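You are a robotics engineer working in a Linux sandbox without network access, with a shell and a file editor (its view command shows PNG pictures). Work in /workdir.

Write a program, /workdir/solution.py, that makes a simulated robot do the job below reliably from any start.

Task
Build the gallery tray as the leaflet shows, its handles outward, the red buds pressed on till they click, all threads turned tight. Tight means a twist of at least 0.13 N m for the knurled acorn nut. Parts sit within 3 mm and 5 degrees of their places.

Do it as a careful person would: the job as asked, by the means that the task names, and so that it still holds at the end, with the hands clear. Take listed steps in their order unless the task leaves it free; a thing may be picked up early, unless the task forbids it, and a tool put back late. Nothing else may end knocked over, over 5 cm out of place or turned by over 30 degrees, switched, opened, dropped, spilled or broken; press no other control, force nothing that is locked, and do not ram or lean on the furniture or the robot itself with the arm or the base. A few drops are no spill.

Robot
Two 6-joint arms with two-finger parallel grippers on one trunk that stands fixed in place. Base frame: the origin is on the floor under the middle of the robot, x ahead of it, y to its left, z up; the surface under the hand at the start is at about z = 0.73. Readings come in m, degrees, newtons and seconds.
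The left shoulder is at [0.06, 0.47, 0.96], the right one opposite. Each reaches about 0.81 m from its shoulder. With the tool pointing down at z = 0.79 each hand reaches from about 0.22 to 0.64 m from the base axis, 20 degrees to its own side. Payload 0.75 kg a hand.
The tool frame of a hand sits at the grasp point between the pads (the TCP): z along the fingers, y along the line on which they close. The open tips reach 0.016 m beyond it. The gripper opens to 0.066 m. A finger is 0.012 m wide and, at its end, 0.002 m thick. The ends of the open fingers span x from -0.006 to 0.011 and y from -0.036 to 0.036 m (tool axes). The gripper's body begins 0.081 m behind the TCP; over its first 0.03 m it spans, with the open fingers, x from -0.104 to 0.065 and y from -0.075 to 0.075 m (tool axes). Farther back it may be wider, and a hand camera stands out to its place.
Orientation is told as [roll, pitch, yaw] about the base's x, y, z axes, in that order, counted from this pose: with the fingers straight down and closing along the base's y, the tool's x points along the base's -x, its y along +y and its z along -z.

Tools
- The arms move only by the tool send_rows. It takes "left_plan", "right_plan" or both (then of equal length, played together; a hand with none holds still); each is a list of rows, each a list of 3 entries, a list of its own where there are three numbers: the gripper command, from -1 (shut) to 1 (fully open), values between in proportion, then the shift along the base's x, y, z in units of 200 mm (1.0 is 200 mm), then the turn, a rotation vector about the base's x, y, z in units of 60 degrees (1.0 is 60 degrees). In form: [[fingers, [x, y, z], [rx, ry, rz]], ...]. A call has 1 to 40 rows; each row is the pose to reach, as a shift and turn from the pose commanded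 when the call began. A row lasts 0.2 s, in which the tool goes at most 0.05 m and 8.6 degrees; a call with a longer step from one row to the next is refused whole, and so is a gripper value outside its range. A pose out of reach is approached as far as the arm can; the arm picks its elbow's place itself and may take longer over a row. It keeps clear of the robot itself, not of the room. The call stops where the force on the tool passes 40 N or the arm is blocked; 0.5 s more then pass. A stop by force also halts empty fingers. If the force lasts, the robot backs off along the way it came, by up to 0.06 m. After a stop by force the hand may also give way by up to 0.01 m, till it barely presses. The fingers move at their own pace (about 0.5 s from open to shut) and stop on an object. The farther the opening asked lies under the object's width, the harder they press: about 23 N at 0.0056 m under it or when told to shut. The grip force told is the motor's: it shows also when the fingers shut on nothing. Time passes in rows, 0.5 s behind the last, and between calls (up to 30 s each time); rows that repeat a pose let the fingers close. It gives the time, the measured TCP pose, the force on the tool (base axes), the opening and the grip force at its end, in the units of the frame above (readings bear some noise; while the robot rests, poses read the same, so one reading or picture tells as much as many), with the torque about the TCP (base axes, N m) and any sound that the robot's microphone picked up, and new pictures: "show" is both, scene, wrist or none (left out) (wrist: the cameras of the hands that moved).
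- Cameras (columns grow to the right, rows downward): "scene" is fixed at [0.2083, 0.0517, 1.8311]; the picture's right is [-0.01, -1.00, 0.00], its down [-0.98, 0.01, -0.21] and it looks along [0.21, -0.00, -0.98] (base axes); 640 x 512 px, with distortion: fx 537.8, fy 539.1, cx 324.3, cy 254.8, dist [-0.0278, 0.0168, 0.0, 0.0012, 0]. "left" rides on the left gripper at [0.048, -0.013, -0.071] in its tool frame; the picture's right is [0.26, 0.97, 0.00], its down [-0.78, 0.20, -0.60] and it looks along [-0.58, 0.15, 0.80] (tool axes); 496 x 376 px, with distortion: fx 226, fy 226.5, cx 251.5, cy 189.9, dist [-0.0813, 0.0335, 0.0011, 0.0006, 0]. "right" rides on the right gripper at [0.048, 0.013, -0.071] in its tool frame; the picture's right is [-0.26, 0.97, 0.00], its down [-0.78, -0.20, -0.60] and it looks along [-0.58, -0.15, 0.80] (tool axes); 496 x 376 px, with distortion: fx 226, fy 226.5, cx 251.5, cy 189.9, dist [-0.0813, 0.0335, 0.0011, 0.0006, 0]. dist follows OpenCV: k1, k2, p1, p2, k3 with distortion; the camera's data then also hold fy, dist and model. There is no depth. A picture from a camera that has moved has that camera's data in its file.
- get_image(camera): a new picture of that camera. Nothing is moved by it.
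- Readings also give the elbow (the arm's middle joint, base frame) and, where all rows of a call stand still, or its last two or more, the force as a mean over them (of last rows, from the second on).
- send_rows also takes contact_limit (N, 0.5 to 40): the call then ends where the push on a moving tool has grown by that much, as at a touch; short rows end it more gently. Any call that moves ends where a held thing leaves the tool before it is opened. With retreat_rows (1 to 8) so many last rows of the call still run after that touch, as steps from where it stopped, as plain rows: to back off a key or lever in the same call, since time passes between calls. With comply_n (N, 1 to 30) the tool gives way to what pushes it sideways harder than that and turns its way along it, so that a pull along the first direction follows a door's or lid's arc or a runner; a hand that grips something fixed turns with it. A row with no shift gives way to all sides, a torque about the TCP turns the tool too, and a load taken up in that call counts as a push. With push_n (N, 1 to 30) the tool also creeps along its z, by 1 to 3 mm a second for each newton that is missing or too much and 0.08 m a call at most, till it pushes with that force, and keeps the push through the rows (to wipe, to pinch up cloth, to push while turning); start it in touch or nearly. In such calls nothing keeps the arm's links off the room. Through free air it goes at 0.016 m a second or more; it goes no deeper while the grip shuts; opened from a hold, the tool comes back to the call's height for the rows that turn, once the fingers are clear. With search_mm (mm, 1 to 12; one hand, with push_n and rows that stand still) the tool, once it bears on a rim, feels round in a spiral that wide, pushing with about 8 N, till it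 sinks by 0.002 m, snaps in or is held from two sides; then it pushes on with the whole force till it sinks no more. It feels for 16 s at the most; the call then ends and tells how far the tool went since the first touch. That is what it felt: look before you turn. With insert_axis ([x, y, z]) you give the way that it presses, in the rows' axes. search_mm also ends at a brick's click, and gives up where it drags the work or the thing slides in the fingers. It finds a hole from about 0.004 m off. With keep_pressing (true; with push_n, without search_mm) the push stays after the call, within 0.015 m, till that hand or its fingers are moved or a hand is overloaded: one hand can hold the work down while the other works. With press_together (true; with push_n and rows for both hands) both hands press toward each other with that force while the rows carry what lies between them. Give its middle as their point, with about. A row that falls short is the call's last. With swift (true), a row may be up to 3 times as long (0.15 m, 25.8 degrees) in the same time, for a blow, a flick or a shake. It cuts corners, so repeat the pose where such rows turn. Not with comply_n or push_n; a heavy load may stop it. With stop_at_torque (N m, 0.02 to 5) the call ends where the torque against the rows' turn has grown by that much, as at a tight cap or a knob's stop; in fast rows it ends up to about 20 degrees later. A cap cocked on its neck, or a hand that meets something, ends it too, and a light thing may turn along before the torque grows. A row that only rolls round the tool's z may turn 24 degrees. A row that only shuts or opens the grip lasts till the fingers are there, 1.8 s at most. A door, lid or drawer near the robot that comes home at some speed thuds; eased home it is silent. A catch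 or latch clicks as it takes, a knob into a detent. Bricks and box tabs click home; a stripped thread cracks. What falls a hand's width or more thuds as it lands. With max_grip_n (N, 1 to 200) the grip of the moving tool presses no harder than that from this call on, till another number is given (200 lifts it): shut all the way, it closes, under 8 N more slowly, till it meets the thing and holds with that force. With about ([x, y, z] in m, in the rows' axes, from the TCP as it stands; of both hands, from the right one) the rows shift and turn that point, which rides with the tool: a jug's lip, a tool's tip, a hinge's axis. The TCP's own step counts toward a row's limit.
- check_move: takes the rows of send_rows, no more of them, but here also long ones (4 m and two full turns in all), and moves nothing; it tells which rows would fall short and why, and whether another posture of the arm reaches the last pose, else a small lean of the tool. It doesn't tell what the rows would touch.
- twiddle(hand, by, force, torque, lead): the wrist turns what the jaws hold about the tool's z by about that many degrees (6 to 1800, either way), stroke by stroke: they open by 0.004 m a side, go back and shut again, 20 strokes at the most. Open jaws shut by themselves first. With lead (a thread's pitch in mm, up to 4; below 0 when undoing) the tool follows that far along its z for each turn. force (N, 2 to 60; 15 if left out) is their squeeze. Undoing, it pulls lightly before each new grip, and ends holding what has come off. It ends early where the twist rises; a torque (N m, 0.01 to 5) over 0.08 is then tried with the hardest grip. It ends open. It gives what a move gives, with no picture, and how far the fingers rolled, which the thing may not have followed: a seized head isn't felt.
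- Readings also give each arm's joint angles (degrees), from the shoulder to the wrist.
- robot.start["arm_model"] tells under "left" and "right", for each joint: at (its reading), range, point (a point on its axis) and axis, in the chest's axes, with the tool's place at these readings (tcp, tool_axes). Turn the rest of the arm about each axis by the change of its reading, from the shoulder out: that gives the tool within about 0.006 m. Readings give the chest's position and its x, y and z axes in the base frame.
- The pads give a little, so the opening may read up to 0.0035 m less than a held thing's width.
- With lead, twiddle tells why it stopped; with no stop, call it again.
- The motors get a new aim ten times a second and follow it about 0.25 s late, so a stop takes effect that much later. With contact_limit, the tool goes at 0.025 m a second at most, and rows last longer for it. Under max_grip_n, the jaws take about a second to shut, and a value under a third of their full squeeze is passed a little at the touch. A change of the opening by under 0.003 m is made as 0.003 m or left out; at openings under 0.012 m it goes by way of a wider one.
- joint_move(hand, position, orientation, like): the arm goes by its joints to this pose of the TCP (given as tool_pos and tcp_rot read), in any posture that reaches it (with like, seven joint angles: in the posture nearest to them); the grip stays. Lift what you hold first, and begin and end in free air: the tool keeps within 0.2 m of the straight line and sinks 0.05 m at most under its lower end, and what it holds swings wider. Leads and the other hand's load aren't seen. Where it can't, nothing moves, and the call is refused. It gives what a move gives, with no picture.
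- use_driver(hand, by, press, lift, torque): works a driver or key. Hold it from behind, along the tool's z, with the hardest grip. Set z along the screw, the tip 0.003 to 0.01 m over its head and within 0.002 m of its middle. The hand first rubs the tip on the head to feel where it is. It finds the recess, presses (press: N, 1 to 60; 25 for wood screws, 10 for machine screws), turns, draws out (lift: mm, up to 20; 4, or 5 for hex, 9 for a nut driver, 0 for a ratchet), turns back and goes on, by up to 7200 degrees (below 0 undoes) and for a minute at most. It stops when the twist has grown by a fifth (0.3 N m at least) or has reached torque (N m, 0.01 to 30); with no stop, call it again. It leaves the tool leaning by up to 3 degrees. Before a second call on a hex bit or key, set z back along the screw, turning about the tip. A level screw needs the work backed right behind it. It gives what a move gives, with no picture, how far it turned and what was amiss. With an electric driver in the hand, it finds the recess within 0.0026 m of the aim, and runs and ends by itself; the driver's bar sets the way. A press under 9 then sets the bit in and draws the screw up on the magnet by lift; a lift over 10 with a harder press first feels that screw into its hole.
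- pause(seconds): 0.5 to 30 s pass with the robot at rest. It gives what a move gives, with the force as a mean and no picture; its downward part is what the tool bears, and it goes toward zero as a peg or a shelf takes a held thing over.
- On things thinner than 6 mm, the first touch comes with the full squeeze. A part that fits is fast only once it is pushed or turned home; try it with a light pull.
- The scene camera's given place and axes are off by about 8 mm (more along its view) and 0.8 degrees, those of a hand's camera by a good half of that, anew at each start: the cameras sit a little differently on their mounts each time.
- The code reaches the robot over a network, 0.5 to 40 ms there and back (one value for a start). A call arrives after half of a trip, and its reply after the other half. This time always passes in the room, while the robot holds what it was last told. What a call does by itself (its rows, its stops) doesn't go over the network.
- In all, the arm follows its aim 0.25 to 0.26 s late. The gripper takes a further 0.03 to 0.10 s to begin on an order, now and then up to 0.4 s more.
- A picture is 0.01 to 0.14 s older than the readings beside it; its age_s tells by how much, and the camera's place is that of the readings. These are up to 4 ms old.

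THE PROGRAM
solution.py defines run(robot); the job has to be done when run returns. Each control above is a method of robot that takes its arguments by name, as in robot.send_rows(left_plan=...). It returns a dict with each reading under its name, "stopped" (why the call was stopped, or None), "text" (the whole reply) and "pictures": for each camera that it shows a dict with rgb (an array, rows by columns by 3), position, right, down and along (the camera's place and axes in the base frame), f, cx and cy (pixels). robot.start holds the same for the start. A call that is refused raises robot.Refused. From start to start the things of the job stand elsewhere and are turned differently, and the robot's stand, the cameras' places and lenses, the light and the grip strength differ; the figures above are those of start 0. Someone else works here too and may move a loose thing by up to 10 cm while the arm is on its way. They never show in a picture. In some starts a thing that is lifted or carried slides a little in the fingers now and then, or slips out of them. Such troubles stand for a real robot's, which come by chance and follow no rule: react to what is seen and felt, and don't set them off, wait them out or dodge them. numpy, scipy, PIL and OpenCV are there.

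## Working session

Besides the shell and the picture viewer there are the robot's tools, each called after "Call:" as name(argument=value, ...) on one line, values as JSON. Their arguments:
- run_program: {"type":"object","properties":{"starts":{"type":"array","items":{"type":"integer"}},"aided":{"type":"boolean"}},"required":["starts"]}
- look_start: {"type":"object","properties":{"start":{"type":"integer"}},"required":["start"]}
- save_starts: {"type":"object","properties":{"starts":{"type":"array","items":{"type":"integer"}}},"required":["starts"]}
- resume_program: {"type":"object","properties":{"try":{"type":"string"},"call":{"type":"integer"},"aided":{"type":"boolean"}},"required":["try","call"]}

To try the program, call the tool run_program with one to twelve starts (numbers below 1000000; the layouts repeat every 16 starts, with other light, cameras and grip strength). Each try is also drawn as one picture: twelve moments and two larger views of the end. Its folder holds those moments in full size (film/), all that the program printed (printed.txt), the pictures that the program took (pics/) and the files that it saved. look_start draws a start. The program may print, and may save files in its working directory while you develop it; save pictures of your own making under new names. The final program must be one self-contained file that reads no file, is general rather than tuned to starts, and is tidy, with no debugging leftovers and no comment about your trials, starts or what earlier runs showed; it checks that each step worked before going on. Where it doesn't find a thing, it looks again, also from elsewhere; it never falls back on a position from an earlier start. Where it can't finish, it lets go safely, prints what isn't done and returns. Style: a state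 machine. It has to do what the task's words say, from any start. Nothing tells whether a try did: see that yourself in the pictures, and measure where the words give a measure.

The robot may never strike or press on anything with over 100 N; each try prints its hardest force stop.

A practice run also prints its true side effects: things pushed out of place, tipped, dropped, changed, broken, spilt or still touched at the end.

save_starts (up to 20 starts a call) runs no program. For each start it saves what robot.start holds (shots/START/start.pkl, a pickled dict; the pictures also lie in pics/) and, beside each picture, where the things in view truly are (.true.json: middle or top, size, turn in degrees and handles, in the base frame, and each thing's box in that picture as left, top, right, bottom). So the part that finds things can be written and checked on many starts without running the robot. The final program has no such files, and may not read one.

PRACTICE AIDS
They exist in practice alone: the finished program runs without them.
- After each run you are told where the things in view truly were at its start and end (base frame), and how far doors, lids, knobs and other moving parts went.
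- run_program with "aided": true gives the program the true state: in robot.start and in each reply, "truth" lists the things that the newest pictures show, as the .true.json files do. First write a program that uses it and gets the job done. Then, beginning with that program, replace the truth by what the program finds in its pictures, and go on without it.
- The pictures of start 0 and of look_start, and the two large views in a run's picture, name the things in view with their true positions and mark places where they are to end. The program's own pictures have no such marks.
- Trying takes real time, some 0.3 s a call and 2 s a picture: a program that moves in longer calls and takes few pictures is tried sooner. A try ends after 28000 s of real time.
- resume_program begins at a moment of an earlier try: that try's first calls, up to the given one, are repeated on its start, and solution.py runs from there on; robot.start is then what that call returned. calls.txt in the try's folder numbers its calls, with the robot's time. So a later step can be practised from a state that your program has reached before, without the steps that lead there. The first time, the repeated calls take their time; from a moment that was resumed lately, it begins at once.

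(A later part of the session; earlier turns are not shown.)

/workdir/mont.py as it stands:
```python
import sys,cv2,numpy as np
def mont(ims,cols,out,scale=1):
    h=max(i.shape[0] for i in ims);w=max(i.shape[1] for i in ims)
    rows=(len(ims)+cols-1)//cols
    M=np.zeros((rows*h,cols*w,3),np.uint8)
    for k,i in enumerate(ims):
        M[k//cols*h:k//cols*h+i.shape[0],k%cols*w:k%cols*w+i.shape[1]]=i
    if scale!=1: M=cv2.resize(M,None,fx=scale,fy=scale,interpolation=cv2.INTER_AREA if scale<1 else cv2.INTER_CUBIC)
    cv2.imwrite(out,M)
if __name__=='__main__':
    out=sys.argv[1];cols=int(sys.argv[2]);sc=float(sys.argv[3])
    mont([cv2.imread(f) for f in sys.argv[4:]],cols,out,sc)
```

```bash
cd /workdir && python sv.py 026_start52 259 261 369 389 && cat train.py && cat l4.py
```

```text
import os;os.environ['OMP_NUM_THREADS']=os.environ['OPENBLAS_NUM_THREADS']='1'
import numpy as np,cv2,glob,pickle,sys,time,scipy.sparse as sp,multiprocessing as mp
from numpy.lib.stride_tricks import as_strided
cv2.setNumThreads(0);NC=23;S=160;CH=(24,40,56,72);DN=(1,1,1,3);UPN=(1,2,2)
def cols(x,k,st):
    pad=(k-st)//2
    if pad: x=np.pad(x,((pad,pad),(pad,pad),(0,0)))
    h,w,c=x.shape;h=(h-k)//st+1;w=(w-k)//st+1;s=x.strides
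    return as_strided(x,(h,w,k,k*c),(s[0]*st,s[1]*st,s[0],s[2])).reshape(h*w,-1),h,w
def shapes():
    L=[(4,3,CH[0])]
    for l,c in enumerate(CH): L+=[(2,CH[l-1],c)]*(l>0)+[(3,c,c)]*DN[l]
    for l in(2,1,0): L+=[(1,CH[l+1],CH[l])]+[(3,CH[l],CH[l])]*UPN[l]
    return L+[(1,CH[0],32),(1,32,NC)]
SH=shapes()
def net(Wt,img,loss=None):
    it=iter(range(len(SH)));G=[None]*len(SH);tape=[]
    def conv(x,relu=True):
        i=next(it);k,ci,co=SH[i];W=Wt[i];st=2 if k%2==0 else 1;C,h,w=cols(np.maximum(x,0) if relu else x,k,st);y=C@W[:-1];y+=W[-1]
        def back(d):
            d2=d.reshape(-1,co);G[i]=np.vstack([C.T@d2,np.ones(len(d2),'f4')@d2])
            if not relu: return
            if k==3: e=(cols(d,3,1)[0]@W[:-1].reshape(9,ci,co)[::-1].transpose(0,2,1).reshape(-1,ci)).reshape(x.shape)
            else: e=(d2@W[:-1].T).reshape(h,w,k,k*ci).transpose(0,2,1,3).reshape(x.shape)
            e*=x>0;return e
        if loss: tape.append(back)
        return y.reshape(h,w,co)
    x=conv(img,False);sk=[]
    for l in range(4):
        if l: x=conv(x)
        for _ in range(DN[l]): x=x+conv(x)
        sk.append(x)
    for l in(2,1,0):
        x=conv(x).repeat(2,0).repeat(2,1)+sk[l]
        for _ in range(UPN[l]): x=x+conv(x)
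    y=conv(conv(x))
    if not loss: return y
    val,d=loss(y);d=tape.pop()(d);d=tape.pop()(d);ds=[]
    for l in(0,1,2):
        for _ in range(UPN[l]): d=d+tape.pop()(d)
        ds.append(d);d=tape.pop()(d[::2,::2]+d[1::2,::2]+d[::2,1::2]+d[1::2,1::2])
    for l in(3,2,1,0):
        if l<3: d=d+ds[l]
        for _ in range(DN[l]): d=d+tape.pop()(d)
        d=tape.pop()(d)
    return val,G
def infer(Wt,rgb): return net(Wt,np.pad(rgb,((0,8),(0,0),(0,0)),'edge').astype('f4')/64-1.7)[:188]
GROUPS=[(13,14),(15,16),(17,18,19),(20,21),(10,11,12)]
def index(files):
    C=[[] for g in GROUPS]
    for f in files:
        a=np.load(f);L=a[...,3]
        for g,out in zip(GROUPS,C):
            m=np.isin(L,g);m|=(L==22)&(cv2.dilate(m.astype('u1'),np.ones((15,15)))>0);n,cc,st,_=cv2.connectedComponentsWithStats(m.astype('u1'))
            for i in range(1,n):
                x,y,w,h,ar=st[i]
                if ar<330 or x<3 or y<3 or x+w>493 or y+h>373: continue
                mm=(cc[y-3:y+h+3,x-3:x+w+3]==i).astype('u1');p=a[y-3:y+h+3,x-3:x+w+3]
                if np.isin(p[...,3][cv2.dilate(mm,np.ones((5,5)))>mm],(0,2)).mean()>.97: out.append((p.copy(),mm))
    return C
def crop(rng,files,cut):
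    a=np.load(files[rng.integers(len(files))]);L=a[...,3].copy();im=a[...,:3].copy();u=rng.random()
    pick=(L>12)&(L<22) if u<.45 else (L==5) if u<.55 else (L>2)&(L<255)&(L!=6) if u<.85 else L<255
    k=np.flatnonzero(pick[::2,::2]);k=k[rng.integers(len(k))] if len(k) else rng.integers(188*248);c=np.array([k%248,k//248])*2.+rng.uniform(-50,50,2)
    z=np.exp(rng.uniform(-.3,.5)) if rng.random()<.6 else 1.;c=np.clip(c,60/z,[496-60/z,376-60/z])
    if rng.random()<PASTE:
        for _ in range(rng.integers(1,5)):
            C=cut[rng.choice(5,p=[.3,.2,.22,.18,.1])];p,m=C[rng.integers(len(C))];s=np.exp(rng.uniform(-.2,.45));A=cv2.getRotationMatrix2D((m.shape[1]/2,m.shape[0]/2),rng.uniform(0,360),s);r=int(max(m.shape)*s*.72)+1
            at=(c+rng.uniform(-65,65,2)/z).astype(int);x0,y0=np.clip(at-r,0,[495,375]);x1,y1=np.clip(at+r,[x0+1,y0+1],[496,376]);A[:,2]+=at-[x0,y0]-np.array(m.shape[::-1])/2;sz=(x1-x0,y1-y0)
            al=cv2.warpAffine(m.astype('f4'),A,sz);sl=np.s_[y0:y1,x0:x1]
            if rng.random()<.6: al*=(L[sl]!=1)&(L[sl]!=255)
            near=cv2.distanceTransformWithLabels(1-m,2,3,labelType=cv2.DIST_LABEL_PIXEL)[1];pl=p[...,3][m>0][near-1];L[sl]=np.where(al>.5,cv2.warpAffine(pl,A,sz,flags=0,borderMode=1),L[sl])
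            al=cv2.GaussianBlur(al,(0,0),rng.uniform(.4,.8))[...,None];im[sl]=im[sl]*(1-al)+np.minimum(cv2.warpAffine(p[...,:3].copy(),A,sz,flags=2,borderMode=1)*rng.uniform(.7,1.15),255)*al
    A=cv2.getRotationMatrix2D(tuple(c),rng.uniform(0,360) if rng.random()<.5 else rng.normal()*8,z);A[:,2]+=S/2-.5-c
    if rng.random()<.5: A[0]*=-1;A[0,2]+=S-1
    x=cv2.warpAffine(im,A,(S,S),flags=cv2.INTER_CUBIC,borderMode=cv2.BORDER_REPLICATE).astype('f4')/255
    if rng.random()<.3: x=cv2.GaussianBlur(x,(0,0),rng.uniform(.4,1.))
    g=x@np.full((3,1),1/3,'f4');x=g+(x-g)*np.float32(np.exp(rng.normal()*.13));x=cv2.pow(np.maximum(x,0),float(np.exp(rng.normal()*.12)))*np.exp(rng.normal()*.18+rng.normal(size=3)*.05).astype('f4')
    x+=rng.standard_normal((S,S,3),'f4')*np.float32(rng.random()**2*.025);x=np.clip(x,0,1)*np.float32(255/64)-np.float32(1.7)
    r=int(S*.72/z);x0,y0=np.maximum(c.astype(int)-r,0);Ls=L[y0:int(c[1])+r,x0:int(c[0])+r];K=np.ones((7,7),'u1');Lp=np.where((Ls==255),0,Ls).astype('u1');hi=cv2.dilate(Lp,K)
    w=(1+(hi!=cv2.erode(Lp,K))*(3+4*(hi>2))+3*((hi>9)|(hi==5)))*(Ls!=255);k=np.flatnonzero(rng.random(w.shape,'f4')<w*(.035*z*z))
    uv=np.c_[k%w.shape[1]+x0,k//w.shape[1]+y0]@A[:,:2].T+A[:,2];q=(uv-.5)/2;ok=((q>=0)&(q<S/2-1)).all(1);q=q[ok];t=Ls.ravel()[k[ok]];i=q.astype(int);f=(q-i).astype('f4');n=len(t);b=i[:,1]*(S//2)+i[:,0]
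    B=sp.csr_matrix((np.c_[(1-f[:,0])*(1-f[:,1]),f[:,0]*(1-f[:,1]),(1-f[:,0])*f[:,1],f[:,0]*f[:,1]].ravel(),np.c_[b,b+1,b+S//2,b+S//2+1].ravel(),np.arange(n+1)*4),(n,(S//2)**2))
    def loss(y):
        l=B@y.reshape(-1,NC);l-=l.max(1,keepdims=True);p=np.exp(np.maximum(l,-30));p/=p.sum(1,keepdims=True);pt=p[np.arange(n),t].copy();p[np.arange(n),t]-=1
        p*=(pt/(pt+ROB))[:,None]/2500;return np.array([-np.log(pt+1e-3).sum(),n,(pt>.5).sum()]),np.ascontiguousarray(B.T@p).reshape(y.shape)
    return x,loss
def ns(G):
    X=G/(np.linalg.norm(G)+1e-9);T=X.shape[0]>X.shape[1];X=X.T if T else X
    for _ in range(5): A=X@X.T;X=3.4445*X+(-4.775*A+2.0315*A@A)@X
    return X.T if T else X
def grads(rng,W,files,cut,n):
    tot=0;Gs=None
    for _ in range(n):
        x,loss=crop(rng,files,cut);v,G=net(W,x,loss);tot=tot+v;Gs=G if Gs is None else [a+b for a,b in zip(Gs,G)]
    return tot,Gs
def worker(conn,files,cut,n):
    global ROB
    rng=np.random.default_rng()
    while True: W,ROB=conn.recv();conn.send(grads(rng,W,files,cut,n))
if __name__=='__main__':
    out,mins,lr,procs,PASTE=sys.argv[1],float(sys.argv[2]),float(sys.argv[3]),int(sys.argv[4]),float(sys.argv[5]);rng=np.random.default_rng();files=sorted(glob.glob('ds/*.npy'));cut=index(files[::1+len(files)//1500]);print(len(files),[len(c) for c in cut],flush=True)
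    W=pickle.load(open(sys.argv[6],'rb')) if len(sys.argv)>6 else [np.vstack([rng.normal(size=(k*k*a,b))*(.7 if k==3 else 1.2)/np.sqrt(k*k*a),np.zeros(b)]).astype('f4') for k,a,b in SH];N=12//procs;conn=None;warm=len(sys.argv)>6
    if procs>1: conn,c2=mp.Pipe();mp.Process(target=worker,args=(c2,files,cut,N),daemon=True).start()
    m=[0*w for w in W];v=[0*w+1e-12 for w in W];t0=time.time();step=0;acc=0;last=0
    while (f:=(time.time()-t0)/60/mins)<1:
        step+=1;ROB=np.float32(.004 if f>.15 or warm else 1e-20)
        if conn: conn.send((W,ROB))
        tot,G=grads(rng,W,files,cut,N)
        if conn: t2,G2=conn.recv();tot=tot+t2;G=[a+b for a,b in zip(G,G2)]
        acc=acc+tot;e=lr*min(step/50,1,(1-f)/.7+.01);gn=np.sqrt(sum((g*g).sum() for g in G));avg=gn if step==1 else .98*avg+.02*min(gn,2*avg);sc=min(1,1.5*avg/gn)
        for i,(w,g) in enumerate(zip(W,G)):
            g=g*np.float32(sc);m[i]=.9*m[i]+.1*g;v[i]=.99*v[i]+.01*g*g;u=m[i]/(np.sqrt(v[i]/(1-.99**step))+1e-9)*.4
            if i<len(W)-1: u[:-1]=ns(.9*m[i][:-1]+.1*g[:-1])
            w*=np.float32(1-e*.01);w-=np.float32(e)*u
        if f>last+.05: last=f;print(step,round(f,2),(acc[[0,2]]/acc[1]).round(4),flush=True);acc=0;pickle.dump(W,open(out,'wb'))
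    pickle.dump(W,open(out,'wb'));print('done',step)
from l1 import *
from scipy.optimize import minimize
def red(c):
    g=c.rgb.astype('f4')+8;return (g[...,0]>1.55*g[...,1])&(g[...,0]>60)&(abs(g[...,1]-g[...,2])<.16*g[...,1]+3)
def fixbud(P,o):
    ce=o.p+o.R[:,2]*.01;V=[c for c in best_views(P,ce,o.views,12) if c.q[0]>.55][:8];D=[]
    for c in V:
        u=c.proj(ce);r=226/((ce-c.c)@c.R[:,2])*.022;v,w=np.mgrid[-1:1:30j,-1:1:30j];uv=np.stack([u[0]+w*r,u[1]+v*r],-1).astype('f4')
        m=cv2.remap(cv2.morphologyEx(red(c).astype('u1'),cv2.MORPH_CLOSE,np.ones((5,5))).astype('f4'),uv,None,cv2.INTER_LINEAR).ravel()
        if m.mean()>.04: D.append((c.c,unit(c.rays(uv.reshape(-1,2))),m))
    if not D: return 0
    def pose(x,t): R=turn(level(x[2])*t);return R,np.r_[ce[:2]+x[:2]*.01,ce[2]+x[3]*.01]-R[:,2]*.01
    def cost(x,t):
        T=[('bud',*pose(x,t))];s=0
        for e,r,m in D: a=cast(M,T,e,r)[2]>=0;s+=(a*m).sum()/np.maximum(a,m).sum()
        return -s/len(D)+x[3]**2*.5
    x0=minimize(lambda x:cost(np.r_[x,0,0],.8),[0,0],method='Nelder-Mead',options=dict(initial_simplex=[[0,0],[.3,0],[0,.3]],maxfev=25)).x
    C=sorted([(cost(np.r_[x0,a,0],t),a,t) for a,t in [(a*DEG,90*DEG) for a in range(0,360,20)]+[(0,0)]])[:3];best=(0,)
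    for _,a,t in C:
        x=np.r_[x0,a,0];r=minimize(lambda x:cost(x[:4],x[4]),np.r_[x,t],method='Nelder-Mead',options=dict(initial_simplex=np.r_[x,t]+np.r_[np.zeros((1,5)),np.diag([.1,.1,.2,.05,.1])],maxfev=90))
        if r.fun<best[0]: best=(r.fun,r.x)
    o.R,o.p=pose(best[1][:4],best[1][4]);o.R0,o.p0=o.R.copy(),o.p.copy();print('   bud',round(best[0],2),round(best[1][4]/DEG),round(ce[2]+best[1][3]*.01,4),len(D));return -best[0]
def finish(M,c,T,nb,bad=()):
    """label with ignore regions; T includes fingers at the end; nb = number of non-finger things"""
    r=allrays(c)@c.R.T;d,L,W=[a.reshape(376,496) for a in cast(M,T,c.c,r)];L=L.astype('u1');tip=(L==FINGER)&(((c.c+r.reshape(376,496,3)*d[...,None]-T[-1][2])@T[-1][1][:,2])>-.012)
    near=cv2.dilate(tip.astype('u1'),np.ones((13,13)))>0;rear=cv2.dilate(((L==FINGER)&~tip).astype('u1'),np.ones((9,9)))>0
    held=(d<.125)&(L!=FINGER)&(W>=0)
    for i in bad:
        m=(W==i).astype('u1')
        if T[i][0] in('mat','plate','frame','rail'): m=cv2.morphologyEx(m,cv2.MORPH_GRADIENT,np.ones((3,3)))
        L[(cv2.dilate(m,np.ones((15,15)))>0)&(L!=FINGER)]=255
    L[(c.fm==1)&(~near|rear)&(L!=FINGER)]=255;L[(c.fm==2)&(~near|rear)&~held]=FINGER;L[(c.fm==2)&(~near|rear)&held]=255
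    L[(L==FINGER)&(c.rgb.max(2)>120)&(cv2.erode((L==FINGER).astype('u1'),np.ones((5,5)))>0)&(c.rgb.max(2).astype(int)-c.rgb.min(2)>40)]=255
    return L,W
def tight(M,c,T,idx,sp=.0006,sr=.004):
    prep(c);T=list(T);q={}
    for Lw in(2.5,1.5):
        for i,Pl,n,k,K in samples(M,c,T,idx,c.fm):
            kind,R,p=T[i]
            if len(Pl)<4: continue
            Pw=Pl@R.T+p;off,w=match(c,Pw,n,Lw);q[i]=(((w>0)&(abs(off)<.9)).mean(),len(w));w=w/(1+(off/(.35*Lw))**2);g=grad(c,Pw,n);J=np.c_[g,np.cross(Pw-p,g)]
            x=np.linalg.solve(J.T@(J*w[:,None])*.5+np.diag(np.r_[[1/sp]*3,[1/(sr if kind in('mat','frame','plate','rail') else .03)]*3]**2),J.T@(w*off)*.5);T[i]=(kind,turn(x[3:])@R,p+x[:3])
    drop(c);return T,q
def store(name,c,L):
    os.makedirs('ds',exist_ok=True);np.save(f'ds/{name}.npy',np.dstack([c.rgb,L]))
if __name__=='__main__':
  for f in sys.argv[1:]:
    P,Is=pickle.load(open(f,'rb'));run=f[3:-4]
    for o in Is:
        o.bad=False
        if o.kind=='bud': o.bad=fixbud(P,o)<.72;o.sr=.02
    ba(P,Is,(2,1.5));save(run,P,Is);n=0
    for c in P:
        if c.q[0]<.45 or c.q[1]<50: continue
        Ob,T=scene(c,Is);T,q=tight(M,c,T,range(len(Ob)))
        bad=[i for i,o in enumerate(Ob) if o.bad or q.get(i,(1,0))[0]<{'mat':.3,'plate':.3,'frame':.4,'baluster':.42}.get(o.kind,.5)]
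        L,W=finish(M,c,T,len(Ob),bad);r=cv2.erode((red(c)&(c.rgb[...,0]>2*c.rgb[...,1].astype(int))&((L==MAT)|(L==OTHER))).astype('u1'),np.ones((3,3)));L[(cv2.dilate(r,np.ones((9,9)))>0)&(L!=FINGER)&(L!=BUD_SIDE)]=255
        store(f'{run}_{c.i}',c,L);n+=1
    print(run,n,flush=True)
```

View /workdir/v/m.png

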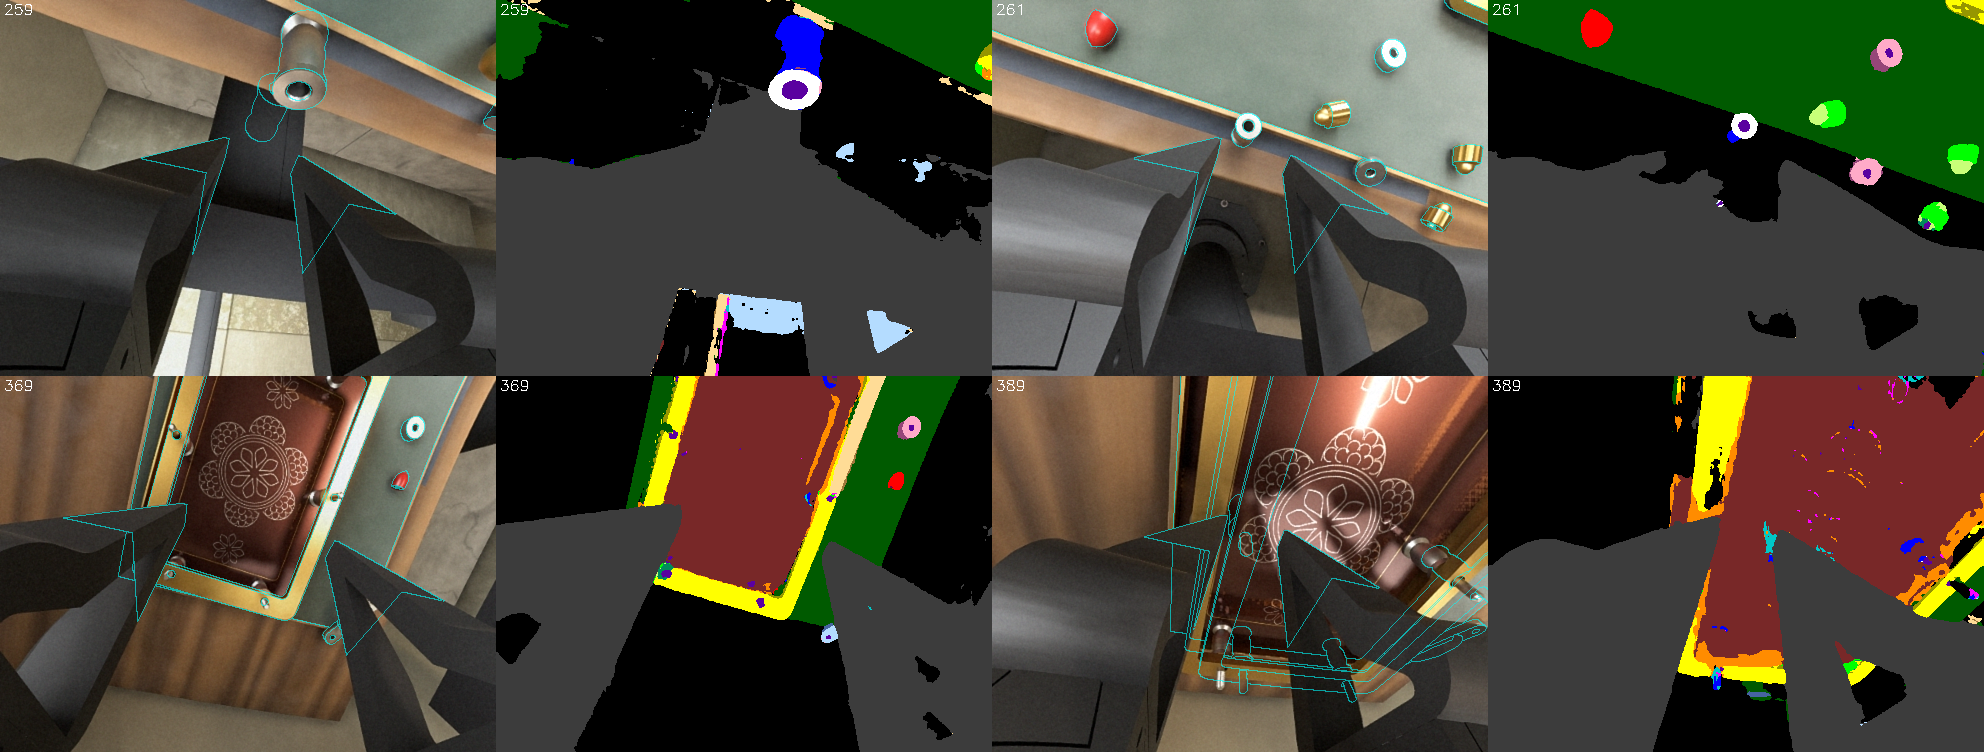

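```bash
cd /workdir && cat g0.py lab.py && sed -n 1,200p l1.py && grep -n "^def \|^class " efit.py shp.py && sed -n '/^def prep/,/^def handeye/p' efit.py | head -40; for d in runs/02[5-9]*/snap runs/03*/snap; do echo $d $(ls $d/*.pkl | wc -l); done
```

```text
import numpy as np, cv2, pickle
from scipy.spatial.transform import Rotation as Rot
from base0 import rpy2R
def rv(w): return cv2.Rodrigues(np.asarray(w,float))[0]
def Rz(d): return rv([0,0,np.radians(d)])
class Cam:
    def __init__(s,p):
        R=np.c_[p['right'],p['down'],p['along']];u,_,v=np.linalg.svd(R);s.R=u@v;s.c=np.array(p['position'],float)
        s.f=np.array([p['f'],p['fy']]);s.pp=np.array([p['cx'],p['cy']]);s.d=np.array(p['dist']);s.rgb=p['rgb']
        s.R0=s.R.copy();s.c0=s.c.copy()
    def pc(s,Q):
        z=np.maximum(Q[...,2],1e-3);x=Q[...,0]/z;y=Q[...,1]/z;r2=np.minimum(x*x+y*y,4);k1,k2,p1,p2,k3=s.d
        g=1+r2*(k1+r2*k2)
        return np.stack([x*g+2*p1*x*y+p2*(r2+2*x*x),y*g+p1*(r2+2*y*y)+2*p2*x*y],-1)*s.f+s.pp
    def proj(s,P): return s.pc((P-s.c)@s.R)
    def rays(s,uv):
        K=np.array([[s.f[0],0,s.pp[0]],[0,s.f[1],s.pp[1]],[0,0,1]])
        n=cv2.undistortPointsIter(np.asarray(uv,float).reshape(-1,1,2),K,s.d,None,None,(3,20,1e-8)).reshape(-1,2)
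        return np.c_[n,np.ones(len(n))]@s.R.T
    def hit(s,uv,z):
        d=s.rays(uv);return s.c+d*((z-s.c[2])/d[:,2])[:,None]
def pics(run):
    out=[]
    for e in pickle.load(open(f'runs/{run}/log.pkl','rb')):
        if e[0]=='pic':
            c=Cam(e[3]['pictures'][e[1]]);c.name=e[1];c.truth=e[3].get('truth');c.st=e[4];c.tag=e[2];out.append(c)
    return out
def ortho(c,z,x0,x1,y0,y1,res):
    X,Y=np.meshgrid(np.arange(x1,x0,-res),np.arange(y1,y0,-res),indexing='ij')
    uv=c.proj(np.stack([X,Y,X*0+z],-1)).astype('f4')
    return cv2.remap(c.rgb,uv[...,0],uv[...,1],cv2.INTER_CUBIC)
from shp import *
import pickle,g0,efit,mdl,time
from efit import prep,drop,match,grad,edge_at
PAL=np.array([[0,0,0],[60,60,60],[0,90,0],[255,220,150],[160,120,60],[255,0,255],[120,40,40],[255,140,0],[255,255,0],[150,150,0],[180,220,255],[70,100,160],[0,200,200],[0,0,255],[255,255,255],[255,170,200],[150,70,120],[0,255,0],[0,140,90],[200,255,120],[255,0,0],[130,0,60],[90,0,160]],'u1')
def fing(c):
    Rt=c.R@c.he[0].T;pt=c.c-Rt@c.he[1];w=c.st[c.name+'_opening']/2
    return [('finger+',Rt,pt+Rt[:,1]*w),('finger-',Rt,pt-Rt[:,1]*w)]
_R={}
def allrays(c):
    k=(tuple(c.f),tuple(c.pp))
    if k not in _R:
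        if len(_R)>3: _R.clear()
        v,u=np.mgrid[:376,:496];_R[k]=unit(c.rays(np.c_[u.ravel(),v.ravel()])@c.R)
    return _R[k]
_F={}
def fmask(c):
    """0 free, 1 unsure, 2 finger"""
    w=round(c.st[c.name+'_opening']*2000)/2000;k=(tuple(c.he[1]),w)
    if k not in _F:
        if len(_F)>60: _F.clear()
        r=allrays(c).reshape(376,496,3)[1::3,1::3];sh=r.shape[:2];r=(r.reshape(-1,3)@c.he[0].T).astype('f4');out=[]
        for grow in(1.5,-1.):
            m=np.zeros(len(r),bool)
            for s in(1,-1):
                sol=mdl.Finger(s,grow);o=((c.he[1]-[0,s*w/2,0])*1e3).astype('f4');t0,t1=mdl.span(sol,o,r);t0=np.maximum(t0,0);j=np.flatnonzero(t1>t0)
                t=t0[j,None]+(t1-t0)[j,None]*(np.arange(60,dtype='f4')+.5)/60;m[j]|=(sol.sdf(o+t[...,None].astype('f4')*r[j,None])<0).any(1)
            out.append(cv2.resize(m.reshape(sh).astype('u1'),None,fx=3,fy=3,interpolation=0))
        out=[np.pad(o,((0,1),(0,1)),'edge') for o in out];K=np.ones((5,5),'u1')
        _F[k]=cv2.dilate(out[0],K)+cv2.erode(out[1],K)
    return _F[k]
def samples(M,c,things,idx,fm=None):
    """visible outline samples of things[idx]: list of (local points, normals, weights, keep-mask data)"""
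    out=[];U=[]
    for i in idx:
        kind,R,p=things[i];Pl,S,K=outline(M,kind,R,p,c.c);P=Pl@R.T+p;Q=(P-c.c)@c.R;uv=c.pc(Q);t=c.proj(P+S@R.T*.01)-uv;s=np.linalg.norm(t,axis=1)+1e-9
        ok=(Q[:,2]>.02)&(Q[:,2]<.6)&(np.hypot(Q[:,0],Q[:,1])<1.7*Q[:,2])&(uv[:,0]>2)&(uv[:,0]<493)&(uv[:,1]>2)&(uv[:,1]<373)
        ok&=np.diff(np.r_[0,np.floor(np.cumsum(np.minimum(s*100/2.5,1)*ok))])>0;k=np.flatnonzero(ok)
        if fm is not None: k=k[fm[uv[k,1].astype(int),uv[k,0].astype(int)]==0]
        n=np.c_[t[k,1],-t[k,0]]/s[k,None];out.append((i,k,Pl[k],n,np.linalg.norm(Q[k],axis=1),K));U.append(np.stack([uv[k]-.6*n,uv[k]+.6*n],1))
    U=np.concatenate(U)
    if not len(U): return [(i,Pl,n,k,K) for i,k,Pl,n,d,K in out]
    D,C,W=[a.reshape(-1,2) for a in cast(M,things,c.c,unit(c.rays(U.reshape(-1,2))))];j=0;res=[]
    for i,k,Pl,n,d,K in out:
        s=slice(j,j+len(k));j+=len(k);ok=(C[s,0]!=C[s,1])&(W[s]==i).any(1)&(D[s].min(1)>d-.004);res.append((i,Pl[ok],n[ok],k[ok],K))
    return res
def label(M,c,things):
    r=allrays(c)@c.R.T;d,cl,w=cast(M,things+fing(c),c.c,r);return cl.reshape(376,496).astype('u1'),d.reshape(376,496),w.reshape(376,496)
def overlay(c,L,s=2):
    im=cv2.resize(c.rgb,None,fx=s,fy=s,interpolation=cv2.INTER_CUBIC);L=cv2.resize(L,None,fx=s,fy=s,interpolation=0)
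    e=np.zeros(L.shape,bool);e[1:]|=L[1:]!=L[:-1];e[:,1:]|=L[:,1:]!=L[:,:-1];im[e]=(0,255,255);return im[...,::-1]
from lab import *
import sys,glob,os
from scipy.ndimage import maximum_filter
if os.path.exists('v/G.pkl'): G.update(pickle.load(open('v/G.pkl','rb')))
M=build(G)
class I:
    def __init__(s,kind,R,p,views): s.kind,s.R,s.p,s.views=kind,R,np.array(p,float),views;s.R0,s.p0=R.copy(),s.p.copy();s.sp=.001;s.sr=.015
    def t(s): return s.kind,s.R,s.p
def scene(c,Is): L=[o for o in Is if c.i in o.views];return L,[o.t() for o in L]+fing(c)
def prep2(c):
    if not hasattr(c,'g2'): prep(c);c.g2=(c.gx.astype('f2'),c.gy.astype('f2'))
    elif not hasattr(c,'gx'): c.gx,c.gy=c.g2[0].astype('f4'),c.g2[1].astype('f4')
def best_views(P,p,views,n):
    V=[]
    for c in P:
        if c.i not in views or c.q[0]<.45: continue
        Q=(p-c.c)@c.R;u=c.pc(Q)
        if Q[2]>.04 and 12<u[0]<484 and 12<u[1]<364 and c.fm[max(int(u[1])-8,0):int(u[1])+9,max(int(u[0])-8,0):int(u[0])+9].max()==0: V.append((norm(Q),c.i))
    return [P[i] for _,i in sorted(V)[:n]]
def refine(kind,R,p,V,Ls,sp,sr):
    p0,R0=p.copy(),R.copy()
    for L in Ls:
        pr=np.r_[[1/sp]*3,[1/sr]*3]**2;A=np.diag(pr);b=pr*np.r_[p0-p,turn_of(R0@R.T)];sc=[]
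        for c in V:
            _,Pl,n,_,_=samples(M,c,[(kind,R,p)],[0],c.fm)[0]
            if len(Pl)<3: continue
            Pw=Pl@R.T+p;off,w=match(c,Pw,n,L);w=w/(1+(off/(.35*L))**2);g=grad(c,Pw,n);J=np.c_[g,np.cross(Pw-p,g)];A+=J.T@(J*w[:,None]);b+=J.T@(w*off);sc+=list(np.minimum(edge_at(c,c.proj(Pw)[:,None],n[:,None]),.05)[:,0])
        x=np.linalg.solve(A,b);p=p+x[:3];R=turn(x[3:])@R
    return np.mean(sc) if sc else 0,R,p
def search(kind,cands,V,sp):
    S=[refine(kind,R,p,V[:4],(4,3),sp,.1) for R,p in cands];S.sort(key=lambda s:-s[0])
    S=[refine(kind,R,p,V,(3,3,2,2,1.5,1.5),sp,.15) for _,R,p in S[:4]];return max(S,key=lambda s:s[0])
def ba(P,Is,Ls):
    for L in Ls:
        n=6*len(Is);A=np.zeros((n,n));b=np.zeros(n);keep=[]
        for j,o in enumerate(Is):
            pr=np.r_[[1/o.sp]*3,[1/o.sr]*3]**2*2;k=np.arange(6*j,6*j+6);A[k,k]+=pr;b[k]+=pr*np.r_[o.p0-o.p,turn_of(o.R0@o.R.T)]
        for c in P:
            prep2(c);Ob,T=scene(c,Is);C=np.diag(np.r_[[1/.004]*3,[1/.03]*3]**2);d=np.zeros(6);B=np.zeros((6,n));good=tot=0;c.obs=[]
            for i,Pl,nn,k,K in samples(M,c,T,range(len(Ob)),c.fm):
                if len(Pl)<3: continue
                o=Ob[i];Pw=Pl@o.R.T+o.p;off,w=match(c,Pw,nn,L);good+=((w>0)&(abs(off)<.7)).sum();tot+=len(w);w=w/(1+(off/(.3*L))**2);g=grad(c,Pw,nn)
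                Jc=-np.c_[g,np.cross(Pw-c.c,g)];Jo=np.c_[g,np.cross(Pw-o.p,g)];j=6*Is.index(o);s=slice(j,j+6);C+=Jc.T@(Jc*w[:,None]);d+=Jc.T@(w*off)
                if c.q[0]>.4: A[s,s]+=Jo.T@(Jo*w[:,None]);b[s]+=Jo.T@(w*off);B[:,s]+=Jc.T@(Jo*w[:,None])
            drop(c);Ci=np.linalg.inv(C);A-=B.T@Ci@B;b-=B.T@Ci@d;keep.append((Ci,B,d));c.q=(good/max(tot,1),good)
        x=np.linalg.solve(A,b)
        for j,o in enumerate(Is): o.p=o.p+x[6*j:][:3];o.R=turn(x[6*j+3:][:3])@o.R
        for c,(Ci,B,d) in zip(P,keep): y=Ci@(d-B@x);c.c=c.c+y[:3];c.R=turn(y[3:])@c.R
def lying(kind,c,tilt,yaw=0):
    off=np.array(dict(efit.NAMES.values())[kind])*MM
    Rs=[turn(level(a*DEG)*tilt*DEG)@rot_z(yaw*DEG) for a in range(0,180 if kind=='baluster' and tilt>80 else 360,20)];return [(R,c-R@off) for R in Rs]
def init(run):
    P=pickle.load(open(f'v/{run}.pkl','rb'));D={}
    for i,c in enumerate(P):
        c.i=i;c.fm=fmask(c)
        for t in c.truth:
            if t['name'] not in efit.NAMES: continue
            for k in D:
                if k[0]==t['name'] and abs(np.array(k[1])-t['centre']).max()<.0015 and abs(k[3]-t['tilt'])<3 and abs((k[2]-t['yaw']+180)%360-180)<(3 if k[3]<5 else 400): D[k].append(i);break
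            else: D[t['name'],tuple(t['centre']),t['yaw'],t['tilt']]=[i]
    Is=[I('mat',P[0].mat.R,P[0].mat.p,set(range(len(P))))];Is[0].sp=.003
    for (name,c,yaw,tilt),v in D.items():
        kind,off=efit.NAMES[name];c=np.array(c);R=rot_z(yaw*DEG);views=set(range(min(v),max(v)+1));p=c-R@np.array(off)*MM
        if tilt>1:
            V=best_views(P,c,views,8)
            if kind=='frame': R=turn([0,tilt*DEG,0])@R;p=c-R@np.array(off)*MM
            elif not V: print('unseen',kind,c);continue
            else:
                for x in V: prep2(x)
                s,R,p=search(kind,lying(kind,c,tilt,yaw),V,.001)
                for x in V: drop(x)
        o=I(kind,R,p,views);Is.append(o)
        if tilt>1: o.sr=.1;o.sp=.002
    for o in Is[1:]:
        same=[x for x in Is if x.kind==o.kind]
        if len(same)<={'baluster':6,'nut':3,'rosette':2,'handle':2}.get(o.kind,1): o.views=set(range(len(P)))
    X,Y=np.meshgrid(np.arange(.22,.7,.002),np.arange(-.45,.58,.002),indexing='ij');W=np.stack([X,Y,X*0+.747],-1);acc=np.zeros((2,*X.shape));cnt=np.zeros(X.shape)+.5
    for c in P:
        if c.q[0]<.4: continue
        g=c.rgb.astype('f4')+8;c.red=(g[...,0]>1.9*g[...,1])&(g[...,0]>90)&(abs(g[...,1]-g[...,2])<.25*g[...,1]+4);gold=(g[...,1]>1.9*g[...,2])&(g[...,1]>.62*g[...,0])&(g[...,0]>g[...,1])&(g[...,0]>70)
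        Q=(W-c.c)@c.R;u=c.pc(Q).round().astype(int);ok=(Q[...,2]>.03)&(np.hypot(Q[...,0],Q[...,1])<1.6*Q[...,2])&(u[...,0]>=0)&(u[...,0]<496)&(u[...,1]>=0)&(u[...,1]<376)&(np.linalg.norm(Q,axis=-1)<.4);u[~ok]=0
        L=cv2.dilate((label(M,c,scene(c,Is)[1][1:-2])[0]>0).astype('u1'),np.ones((3,3)));ok&=((c.fm==0)&(L==0))[u[...,1],u[...,0]];cnt+=ok;acc[0]+=ok&c.red[u[...,1],u[...,0]];acc[1]+=ok&gold[u[...,1],u[...,0]]
    for kind,a,thr in(('bud',acc[0],.25),('nut',acc[1],.15)):
        a=cv2.GaussianBlur(a/np.maximum(cnt,3),(0,0),2);pk=np.argwhere((a==maximum_filter(a,9))&(a>thr));pk=sorted(pk,key=lambda k:-a[tuple(k)])[:3]
        for k in pk:
            c=W[tuple(k)].copy();loc=(c-Is[0].p)@Is[0].R;z=.74 if abs(loc[0])<.438 and abs(loc[1])<.164 else .73;r=.0077 if kind=='bud' else .009
            V=best_views(P,c,set(range(len(P))),8)
            if not V: continue
            for x in V: prep2(x)
            s,R,p=search(kind,lying(kind,np.r_[c[:2],z+r],90)+[(np.eye(3),np.r_[c[:2],z])],V,.003)
            for x in V: drop(x)
            print('  ',kind,round(a[tuple(k)],2),round(s,4),p.round(3),R[:,2].round(2))
            if s>.02: o=I(kind,R,p,set(range(len(P))));o.sp=.003;o.sr=.1;o.found=True;Is.append(o)
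    return P,Is
def save(run,P,Is):
    for c in P:
        for k in('g2','gx','gy','red','obs'): c.__dict__.pop(k,None)
    pickle.dump((P,Is),open(f'v/L{run}.pkl','wb'))
if __name__=='__main__':
    import l1
    for run in sys.argv[1:]:
        t=time.time();P,Is=l1.init(run);ba(P,Is,(3,2.5,2,1.5));print(run,len(Is),time.time()-t,np.percentile([c.q[0] for c in P],[5,25,50,75]).round(2),flush=True);save(run,P,Is)
efit.py:2:def prep(c):
efit.py:7:def drop(c):
efit.py:10:def edge_at(c,uv,n):
efit.py:14:def visible(M,c,b,occ,gap=3.):
efit.py:22:def match(c,P,n,L):
efit.py:31:def grad(c,P,n):
efit.py:33:def gather(M,c,bodies,occ,gap=3.):
efit.py:36:def fit_cam(M,c,bodies,occ,Ls=(4,3,2,1.5),sp=.008,sr=.1):
efit.py:50:def coarse(M,c,bodies,occ,rng=5.,top=3):
efit.py:62:def draw(M,c,bodies,occ,s=2):
efit.py:67:def tool(c): return rpy2R(c.st[c.name+'_tcp_rot']),np.array(c.st[c.name+'_tool_pos'])
efit.py:68:def handeye(M,L):
efit.py:86:def truth_bodies(c):
shp.py:4:class Surface:
shp.py:56:def lathe(profile, classes, at=(0, 0), around=24):
shp.py:64:def hole(radius, height, at=(0, 0), down=False):
shp.py:69:def slab(profile, classes, spacing=3.):
shp.py:78:def band(outer, inner, low, high, side, top):
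shp.py:82:def tube(path, radii):
shp.py:91:def finger(side):
shp.py:101:def build(g):
shp.py:120:def cast(M,things,eye,rays):
shp.py:128:def outline(M,kind,R,p,eye):
def prep(c):
    if hasattr(c,'gx'): return
    im=cv2.GaussianBlur(c.rgb.astype('f4')/255*.8,(0,0),.7)
    im=np.dstack([im.mean(2),1.5*(im[...,0]-im[...,1]),1.2*(im[...,1]-im[...,2])])
    c.gx=cv2.Scharr(im,-1,1,0)/32;c.gy=cv2.Scharr(im,-1,0,1)/32
def drop(c):
    for k in('gx','gy'):
        if hasattr(c,k): delattr(c,k)
def edge_at(c,uv,n):
    u=uv[...,0].astype('f4');v=uv[...,1].astype('f4')
    g=cv2.remap(c.gx,u,v,cv2.INTER_LINEAR)*n[...,:1]+cv2.remap(c.gy,u,v,cv2.INTER_LINEAR)*n[...,1:]
    return np.sqrt((g*g).sum(-1))
def visible(M,c,b,occ,gap=3.):
    P,T,D,tag=samples(M,b,c.c);Q=(P-c.c)@c.R;uv=c.pc(Q);t=(c.proj(P+T*1e-4)-uv)/1e-4;s=np.linalg.norm(t,axis=1)+1e-9
    H,W=c.rgb.shape[:2]
    ok=(Q[:,2]>.02)&(Q[:,2]<.6)&(np.hypot(Q[:,0],Q[:,1])<1.6*Q[:,2])&(uv[:,0]>2)&(uv[:,0]<W-3)&(uv[:,1]>2)&(uv[:,1]<H-3)&(D>0)
    cum=np.floor(np.cumsum(np.minimum(s*D/gap,1)*ok));ok&=np.diff(np.r_[0,cum])>0
    k=np.flatnonzero(ok);k=k[~hidden(M,occ,c.c,P[k])]
    n=np.c_[t[k,1],-t[k,0]]/s[k,None]
    return k,P[k],n,tag[k]
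def match(c,P,n,L):
    uv=c.proj(P);o=np.arange(-L-1,L+1.01,.5)
    e=edge_at(c,uv[:,None]+o[None,:,None]*n[:,None],n[:,None])
    pk=(e[:,1:-1]>=e[:,:-2])&(e[:,1:-1]>e[:,2:])&(e[:,1:-1]>.008)
    sc=pk*np.minimum(e[:,1:-1],.05)**.7*np.exp(-.5*(o[1:-1]/(L*.6))**2)
    j=sc.argmax(1)+1;i=np.arange(len(P));a,b,d=e[i,j-1],e[i,j],e[i,j+1]
    off=o[j]+.25*(a-d)/np.minimum(a-2*b+d,-1e-9)
    ok=sc.max(1)>0
    return np.where(ok,off,0),ok*np.minimum(b/.03,1)
def grad(c,P,n):
    uv=c.proj(P);return np.stack([((c.proj(P+e*1e-5)-uv)*n).sum(1)/1e-5 for e in np.eye(3)],1)
def gather(M,c,bodies,occ,gap=3.):
    V=[visible(M,c,b,occ,gap) for b in bodies]
    return np.concatenate([v[1] for v in V]),np.concatenate([v[2] for v in V]),np.concatenate([np.full(len(v[0]),i) for i,v in enumerate(V)]),V
def fit_cam(M,c,bodies,occ,Ls=(4,3,2,1.5),sp=.008,sr=.1):
    prep(c);c1,R1=c.c.copy(),c.R.copy()
    for it,L in enumerate(Ls):
        if it in(0,2): P,n,_,_=gather(M,c,bodies,occ(c))
        if len(P)<10: return 0,0
        off,w=match(c,P,n,L);g=grad(c,P,n);J=-np.c_[g,np.cross(P-c.c,g)];x=np.zeros(6)
runs/025_start32/snap 12
runs/026_start48/snap 91
runs/026_start49/snap 20
runs/026_start50/snap 94
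runs/026_start52/snap 119
runs/026_start54/snap 27
runs/026_start60/snap 73
runs/03*/snap 0ls: cannot access 'runs/03*/snap/*.pkl': No such file or directory
```

```bash
cd /workdir && cat src/b_models.py
```

```text
# ---------------------------------------------------------------- the parts' shapes

(OTHER, FINGER, MAT, FRAME_TOP, FRAME_SIDE, STUD, FLOOR, RIM, RAIL_TOP, RAIL_SIDE, HANDLE_TOP, HANDLE_SIDE, LOOP,
 BALUSTER_SIDE, BALUSTER_END, ROSETTE_FACE, ROSETTE_SIDE, NUT_SIDE, NUT_BASE, NUT_DOME, BUD_SIDE, BUD_BASE,
 HOLE) = range(23)


class Surface:
    """A skin of quads over rows of points (mm), with a picture class for each band between two rows."""

    def __init__(self, rows, classes, spacing=3.):
        rows = np.array(rows, float) * MM
        bands, around = rows.shape[0] - 1, rows.shape[1]
        ahead = np.roll(rows, -1, 1)
        self.quads = np.stack([rows[:-1], ahead[:-1], ahead[1:], rows[1:]], 2).reshape(-1, 4, 3)
        self.normals = unit(np.cross(self.quads[:, 2] - self.quads[:, 0], self.quads[:, 3] - self.quads[:, 1]))
        self.offsets = (self.normals * self.quads.mean(1)).sum(1)
        self.classes = np.repeat(np.broadcast_to(classes, bands), around)
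        self.centre = (rows.min((0, 1)) + rows.max((0, 1))) / 2
        self.radius = np.linalg.norm(rows - self.centre, axis=2).max()
        face = np.arange(bands * around).reshape(bands, around)
        rim = np.pad(face, ((1, 1), (0, 0)), constant_values=-1)
        sides = np.c_[np.r_[rim[:-1].ravel(), face.ravel()], np.r_[rim[1:].ravel(), np.roll(face, 1, 1).ravel()]]
        starts = np.r_[rows.reshape(-1, 3), rows[:-1].reshape(-1, 3)]
        spans = np.r_[ahead.reshape(-1, 3), rows[1:].reshape(-1, 3)] - starts
        pieces = np.ceil(np.linalg.norm(spans, axis=1) / (spacing * MM) - 1e-6).astype(int)
        edge = np.repeat(np.arange(len(spans)), pieces)
        rank = np.arange(len(edge)) - np.repeat(np.cumsum(pieces) - pieces, pieces)
        self.spans = spans[edge] / pieces[edge, None]
        self.points = starts[edge] + self.spans * (rank[:, None] + .5)
        self.sides = sides[edge]

    def outline(self, eye):
        """Which edge pieces are a silhouette or a border between classes from this eye."""
        shown = np.r_[np.where(self.normals @ eye > self.offsets + 1e-7, self.classes, -1), -1][self.sides]
        return shown[:, 0] != shown[:, 1]

    def cast(self, eye, rays):
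        """The rays that meet the surface, with the distance and the class of each."""
        to = self.centre - eye
        reach = to @ to - self.radius ** 2
        near = np.flatnonzero(rays @ to > np.sqrt(reach)) if reach > 0 else np.arange(len(rays))
        height = self.offsets - self.normals @ eye
        front = np.flatnonzero(height < -1e-7)
        if not len(near) or not len(front):
            return near[:0], np.zeros(0), near[:0]
        corners = self.quads[front] - eye
        walls = np.cross(corners, np.roll(corners, -1, 1)).astype('f4')
        picked = rays[near].astype('f4')
        inside = picked @ walls[:, 0].T <= 1e-12
        for k in (1, 2, 3):
            inside &= picked @ walls[:, k].T <= 1e-12
        ray, face = np.nonzero(inside)
        ray, face = near[ray], front[face]
        distance = height[face] / np.minimum((rays[ray] * self.normals[face]).sum(1), -1e-9)
        order = np.argsort(-distance)
        return ray[order], distance[order], self.classes[face[order]]


def lathe(profile, classes, at=(0, 0), around=24):
    """A solid of revolution from (radius, height) pairs that run from below, round the outside, to the top."""
    angles = np.arange(around) * 2 * np.pi / around
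    grow = 1 + (1 - np.cos(np.pi / around)) * 2 / 3
    return Surface([np.c_[at[0] + grow * r * np.cos(angles), at[1] + grow * r * np.sin(angles), np.full(around, z)]
                    for r, z in profile], classes)


def hole(radius, height, at=(0, 0), down=False):
    return lathe([(0, height - .05), (radius, height - .05)] if down else [(radius, height + .05), (0, height + .05)],
                 HOLE, at, 12)


def slab(profile, classes, spacing=3.):
    """The like of a lathe for rounded oblongs: (half length, half width, corner radius, height)."""
    quarter = np.repeat(np.arange(4), 5)
    angles = (quarter + np.tile(np.linspace(0, 1, 5), 4)) * np.pi / 2
    sx, sy = np.array([1, -1, -1, 1])[quarter], np.array([1, 1, -1, -1])[quarter]
    return Surface([np.c_[sx * (a - r) + r * np.cos(angles), sy * (b - r) + r * np.sin(angles), np.full(20, z)]
                    for a, b, r, z in profile], classes, spacing)


def band(outer, inner, low, high, side, top):
    return slab([(*outer, low), (*outer, high), (*inner, high), (*inner, low)], [side, top, side])


def tube(path, radii):
    path = np.array(path, float)
    along = unit(np.gradient(path, axis=0))
    across = unit(np.cross(along[0], along[len(path) // 2]))
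    angles = np.arange(10)[:, None] * np.pi / 5
    return Surface([p + r * (np.cos(angles) * across + np.sin(angles) * np.cross(t, across))
                    for p, t, r in zip(path, along, radii)], LOOP)


def finger(side):
    rows = [[(x, side * y, z) for x, y in ((far, pad), (near, pad), (near, back), (far, back))][::-side]
            for z, far, near, pad, back in ((-25, -15.7, 17, 4.1, 19.9), (16.2, -.72, 9.1, 0, 2.05), (16.2, 4, 4, 1, 1))]
    return Surface([r[::-1] for r in rows], FINGER, 2.)


CORNER_STUDS = [(112, 45), (-112, 45), (-112, -45), (112, -45)]
MIDDLE_STUDS = [(0, 72), (0, -72)]
STUDS = CORNER_STUDS + MIDDLE_STUDS
HALF_LOOP = [(2.2, 26.9, 6.6), (16.3, 25.7, 15.4), (26.9, 19.2, 23.1), (32.1, 11.3, 26.1)]
HALF_BALUSTER = [(0, 0), (8.58, 0), (8.58, 2.5), (5.67, 5.2), (7.64, 10)]
SHAPES = {
    'mat': [slab([(435.4, 160.3, .1, 0), (0, 0, 0, 0)], MAT, 6.)],
    'frame': [band((120.2, 80.2, 12.3), (103.8, 63.8, 5.8), 14.5, 22, FRAME_SIDE, FRAME_TOP)]
    + [lathe([(2.7, 22), (2.7, 66.2), (2.93, 66.5), (2.93, 76.8), (2, 78), (0, 78)], STUD, at, 12)
       for at in CORNER_STUDS]
    + [lathe([(2.6, 22), (2.6, 74.4), (1.5, 75.6), (0, 75.6)], STUD, at, 12) for at in MIDDLE_STUDS]
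    + [lathe([(4.7, 0), (8.2, 3), (9.4, 6), (8.2, 9), (5.7, 14.5)], FRAME_SIDE, (x, y), 12)
       for x in (109, -109) for y in (69, -69)],
    'plate': [slab([(132.6, 92.5, 4.9, 0), (132.6, 92.5, 4.9, 14), (130.5, 90.4, 2.8, 14), (130.5, 90.4, 2.8, 2.5),
                    (0, 0, 0, 2.5)], [RIM, RIM, RIM, FLOOR])] + [hole(3.5, 2.5, at) for at in STUDS],
    'rail': [band((124.85, 79.1, 10.5), (104.4, 64.5, 5), 0, 8, RAIL_SIDE, RAIL_TOP)]
    + [hole(3.4, 8, at) for at in STUDS],
    'handle': [slab([(9.6, 55.1, 8, 0), (9.6, 55.1, 8, 8), (0, 0, 0, 8)], [HANDLE_SIDE, HANDLE_TOP]),
               hole(3.5, 8, (0, 45)), hole(3.5, 8, (0, -45)),
               tube(HALF_LOOP + [(34.6, 0, 27.5)] + [(x, -y, z) for x, y, z in HALF_LOOP[::-1]],
                    [2.9, 3.4, 3.5, 3.9, 4.5, 3.9, 3.5, 3.4, 2.9])],
    'baluster': [lathe(HALF_BALUSTER + [(7.9, 15)] + [(r, 30 - z) for r, z in HALF_BALUSTER[::-1]],
                       [BALUSTER_END] + [BALUSTER_SIDE] * 8 + [BALUSTER_END]), hole(3.9, 30), hole(3.9, 0, down=True)],
    'rosette': [lathe([(0, 0), (11.8, 0), (11.8, 8), (0, 8)], [ROSETTE_FACE, ROSETTE_SIDE, ROSETTE_FACE]),
                hole(3.9, 8), hole(3.9, 0, down=True)],
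    'nut': [lathe([(0, 0), (9.1, 0), (9.1, 14.2), (7, 14.2), (5.6, 19.5), (3.6, 22.5), (0, 24.1)],
                  [NUT_BASE, NUT_SIDE] + [NUT_DOME] * 4), hole(4, 0, down=True)],
    'bud': [lathe([(0, 0), (7.4, 0), (7.9, 4), (7.6, 9), (6.1, 14), (2.9, 18), (0, 20.2)], [BUD_BASE] + [BUD_SIDE] * 5),
            hole(3.6, 0, down=True)],
    'finger+': [finger(1)],
    'finger-': [finger(-1)],
}
CLASSES = {kind: sorted({int(c) for s in shape for c in s.classes} - {HOLE}) for kind, shape in SHAPES.items()}
CLOUDS = {kind: np.concatenate([s.points for s in shape]) for kind, shape in SHAPES.items()}
COUNT = {'frame': 1, 'plate': 1, 'rail': 1, 'handle': 2, 'baluster': 6, 'nut': 4, 'rosette': 2, 'bud': 2}
RADIUS = {'baluster': 8.5 * MM, 'nut': 9.1 * MM, 'rosette': 12 * MM, 'bud': 7.9 * MM}
HEIGHT = {'baluster': 30 * MM, 'nut': 24 * MM, 'rosette': 8 * MM, 'bud': 20 * MM}
RESTING_TILTS = {'baluster': (90,), 'nut': (90, 122), 'rosette': (22, 43, 90), 'bud': (90, 110)}
FEET = {kind: np.array([(x * a, y * b, 0) for a in (1, -1) for b in (1, -1)]) * MM for kind, x, y in (
    ('frame', 111, 71), ('plate', 25, 25), ('handle', 9, 12), ('baluster', 4, 4), ('nut', 4, 4), ('rosette', 4, 4),
    ('bud', 4, 4))}
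TABLE_TOP = .73
MAT_TOP = .74
BOARD = np.array([438, 164]) * MM


def cast(models, eye, rays):
    """For each ray the distance, class and index of the nearest of the models (kind, R, p) that it meets."""
    distance, classes, which = np.full(len(rays), 9.), np.zeros(len(rays), int), np.full(len(rays), -1)
    for index, (kind, R, p) in enumerate(models):
        own_eye, own_rays = (eye - p) @ R, rays @ R
        for surface in SHAPES[kind]:
            ray, far, met = surface.cast(own_eye, own_rays)
            nearer = far < distance[ray]
            ray = ray[nearer]
            distance[ray], classes[ray], which[ray] = far[nearer], met[nearer], index
    return distance, classes, which
```

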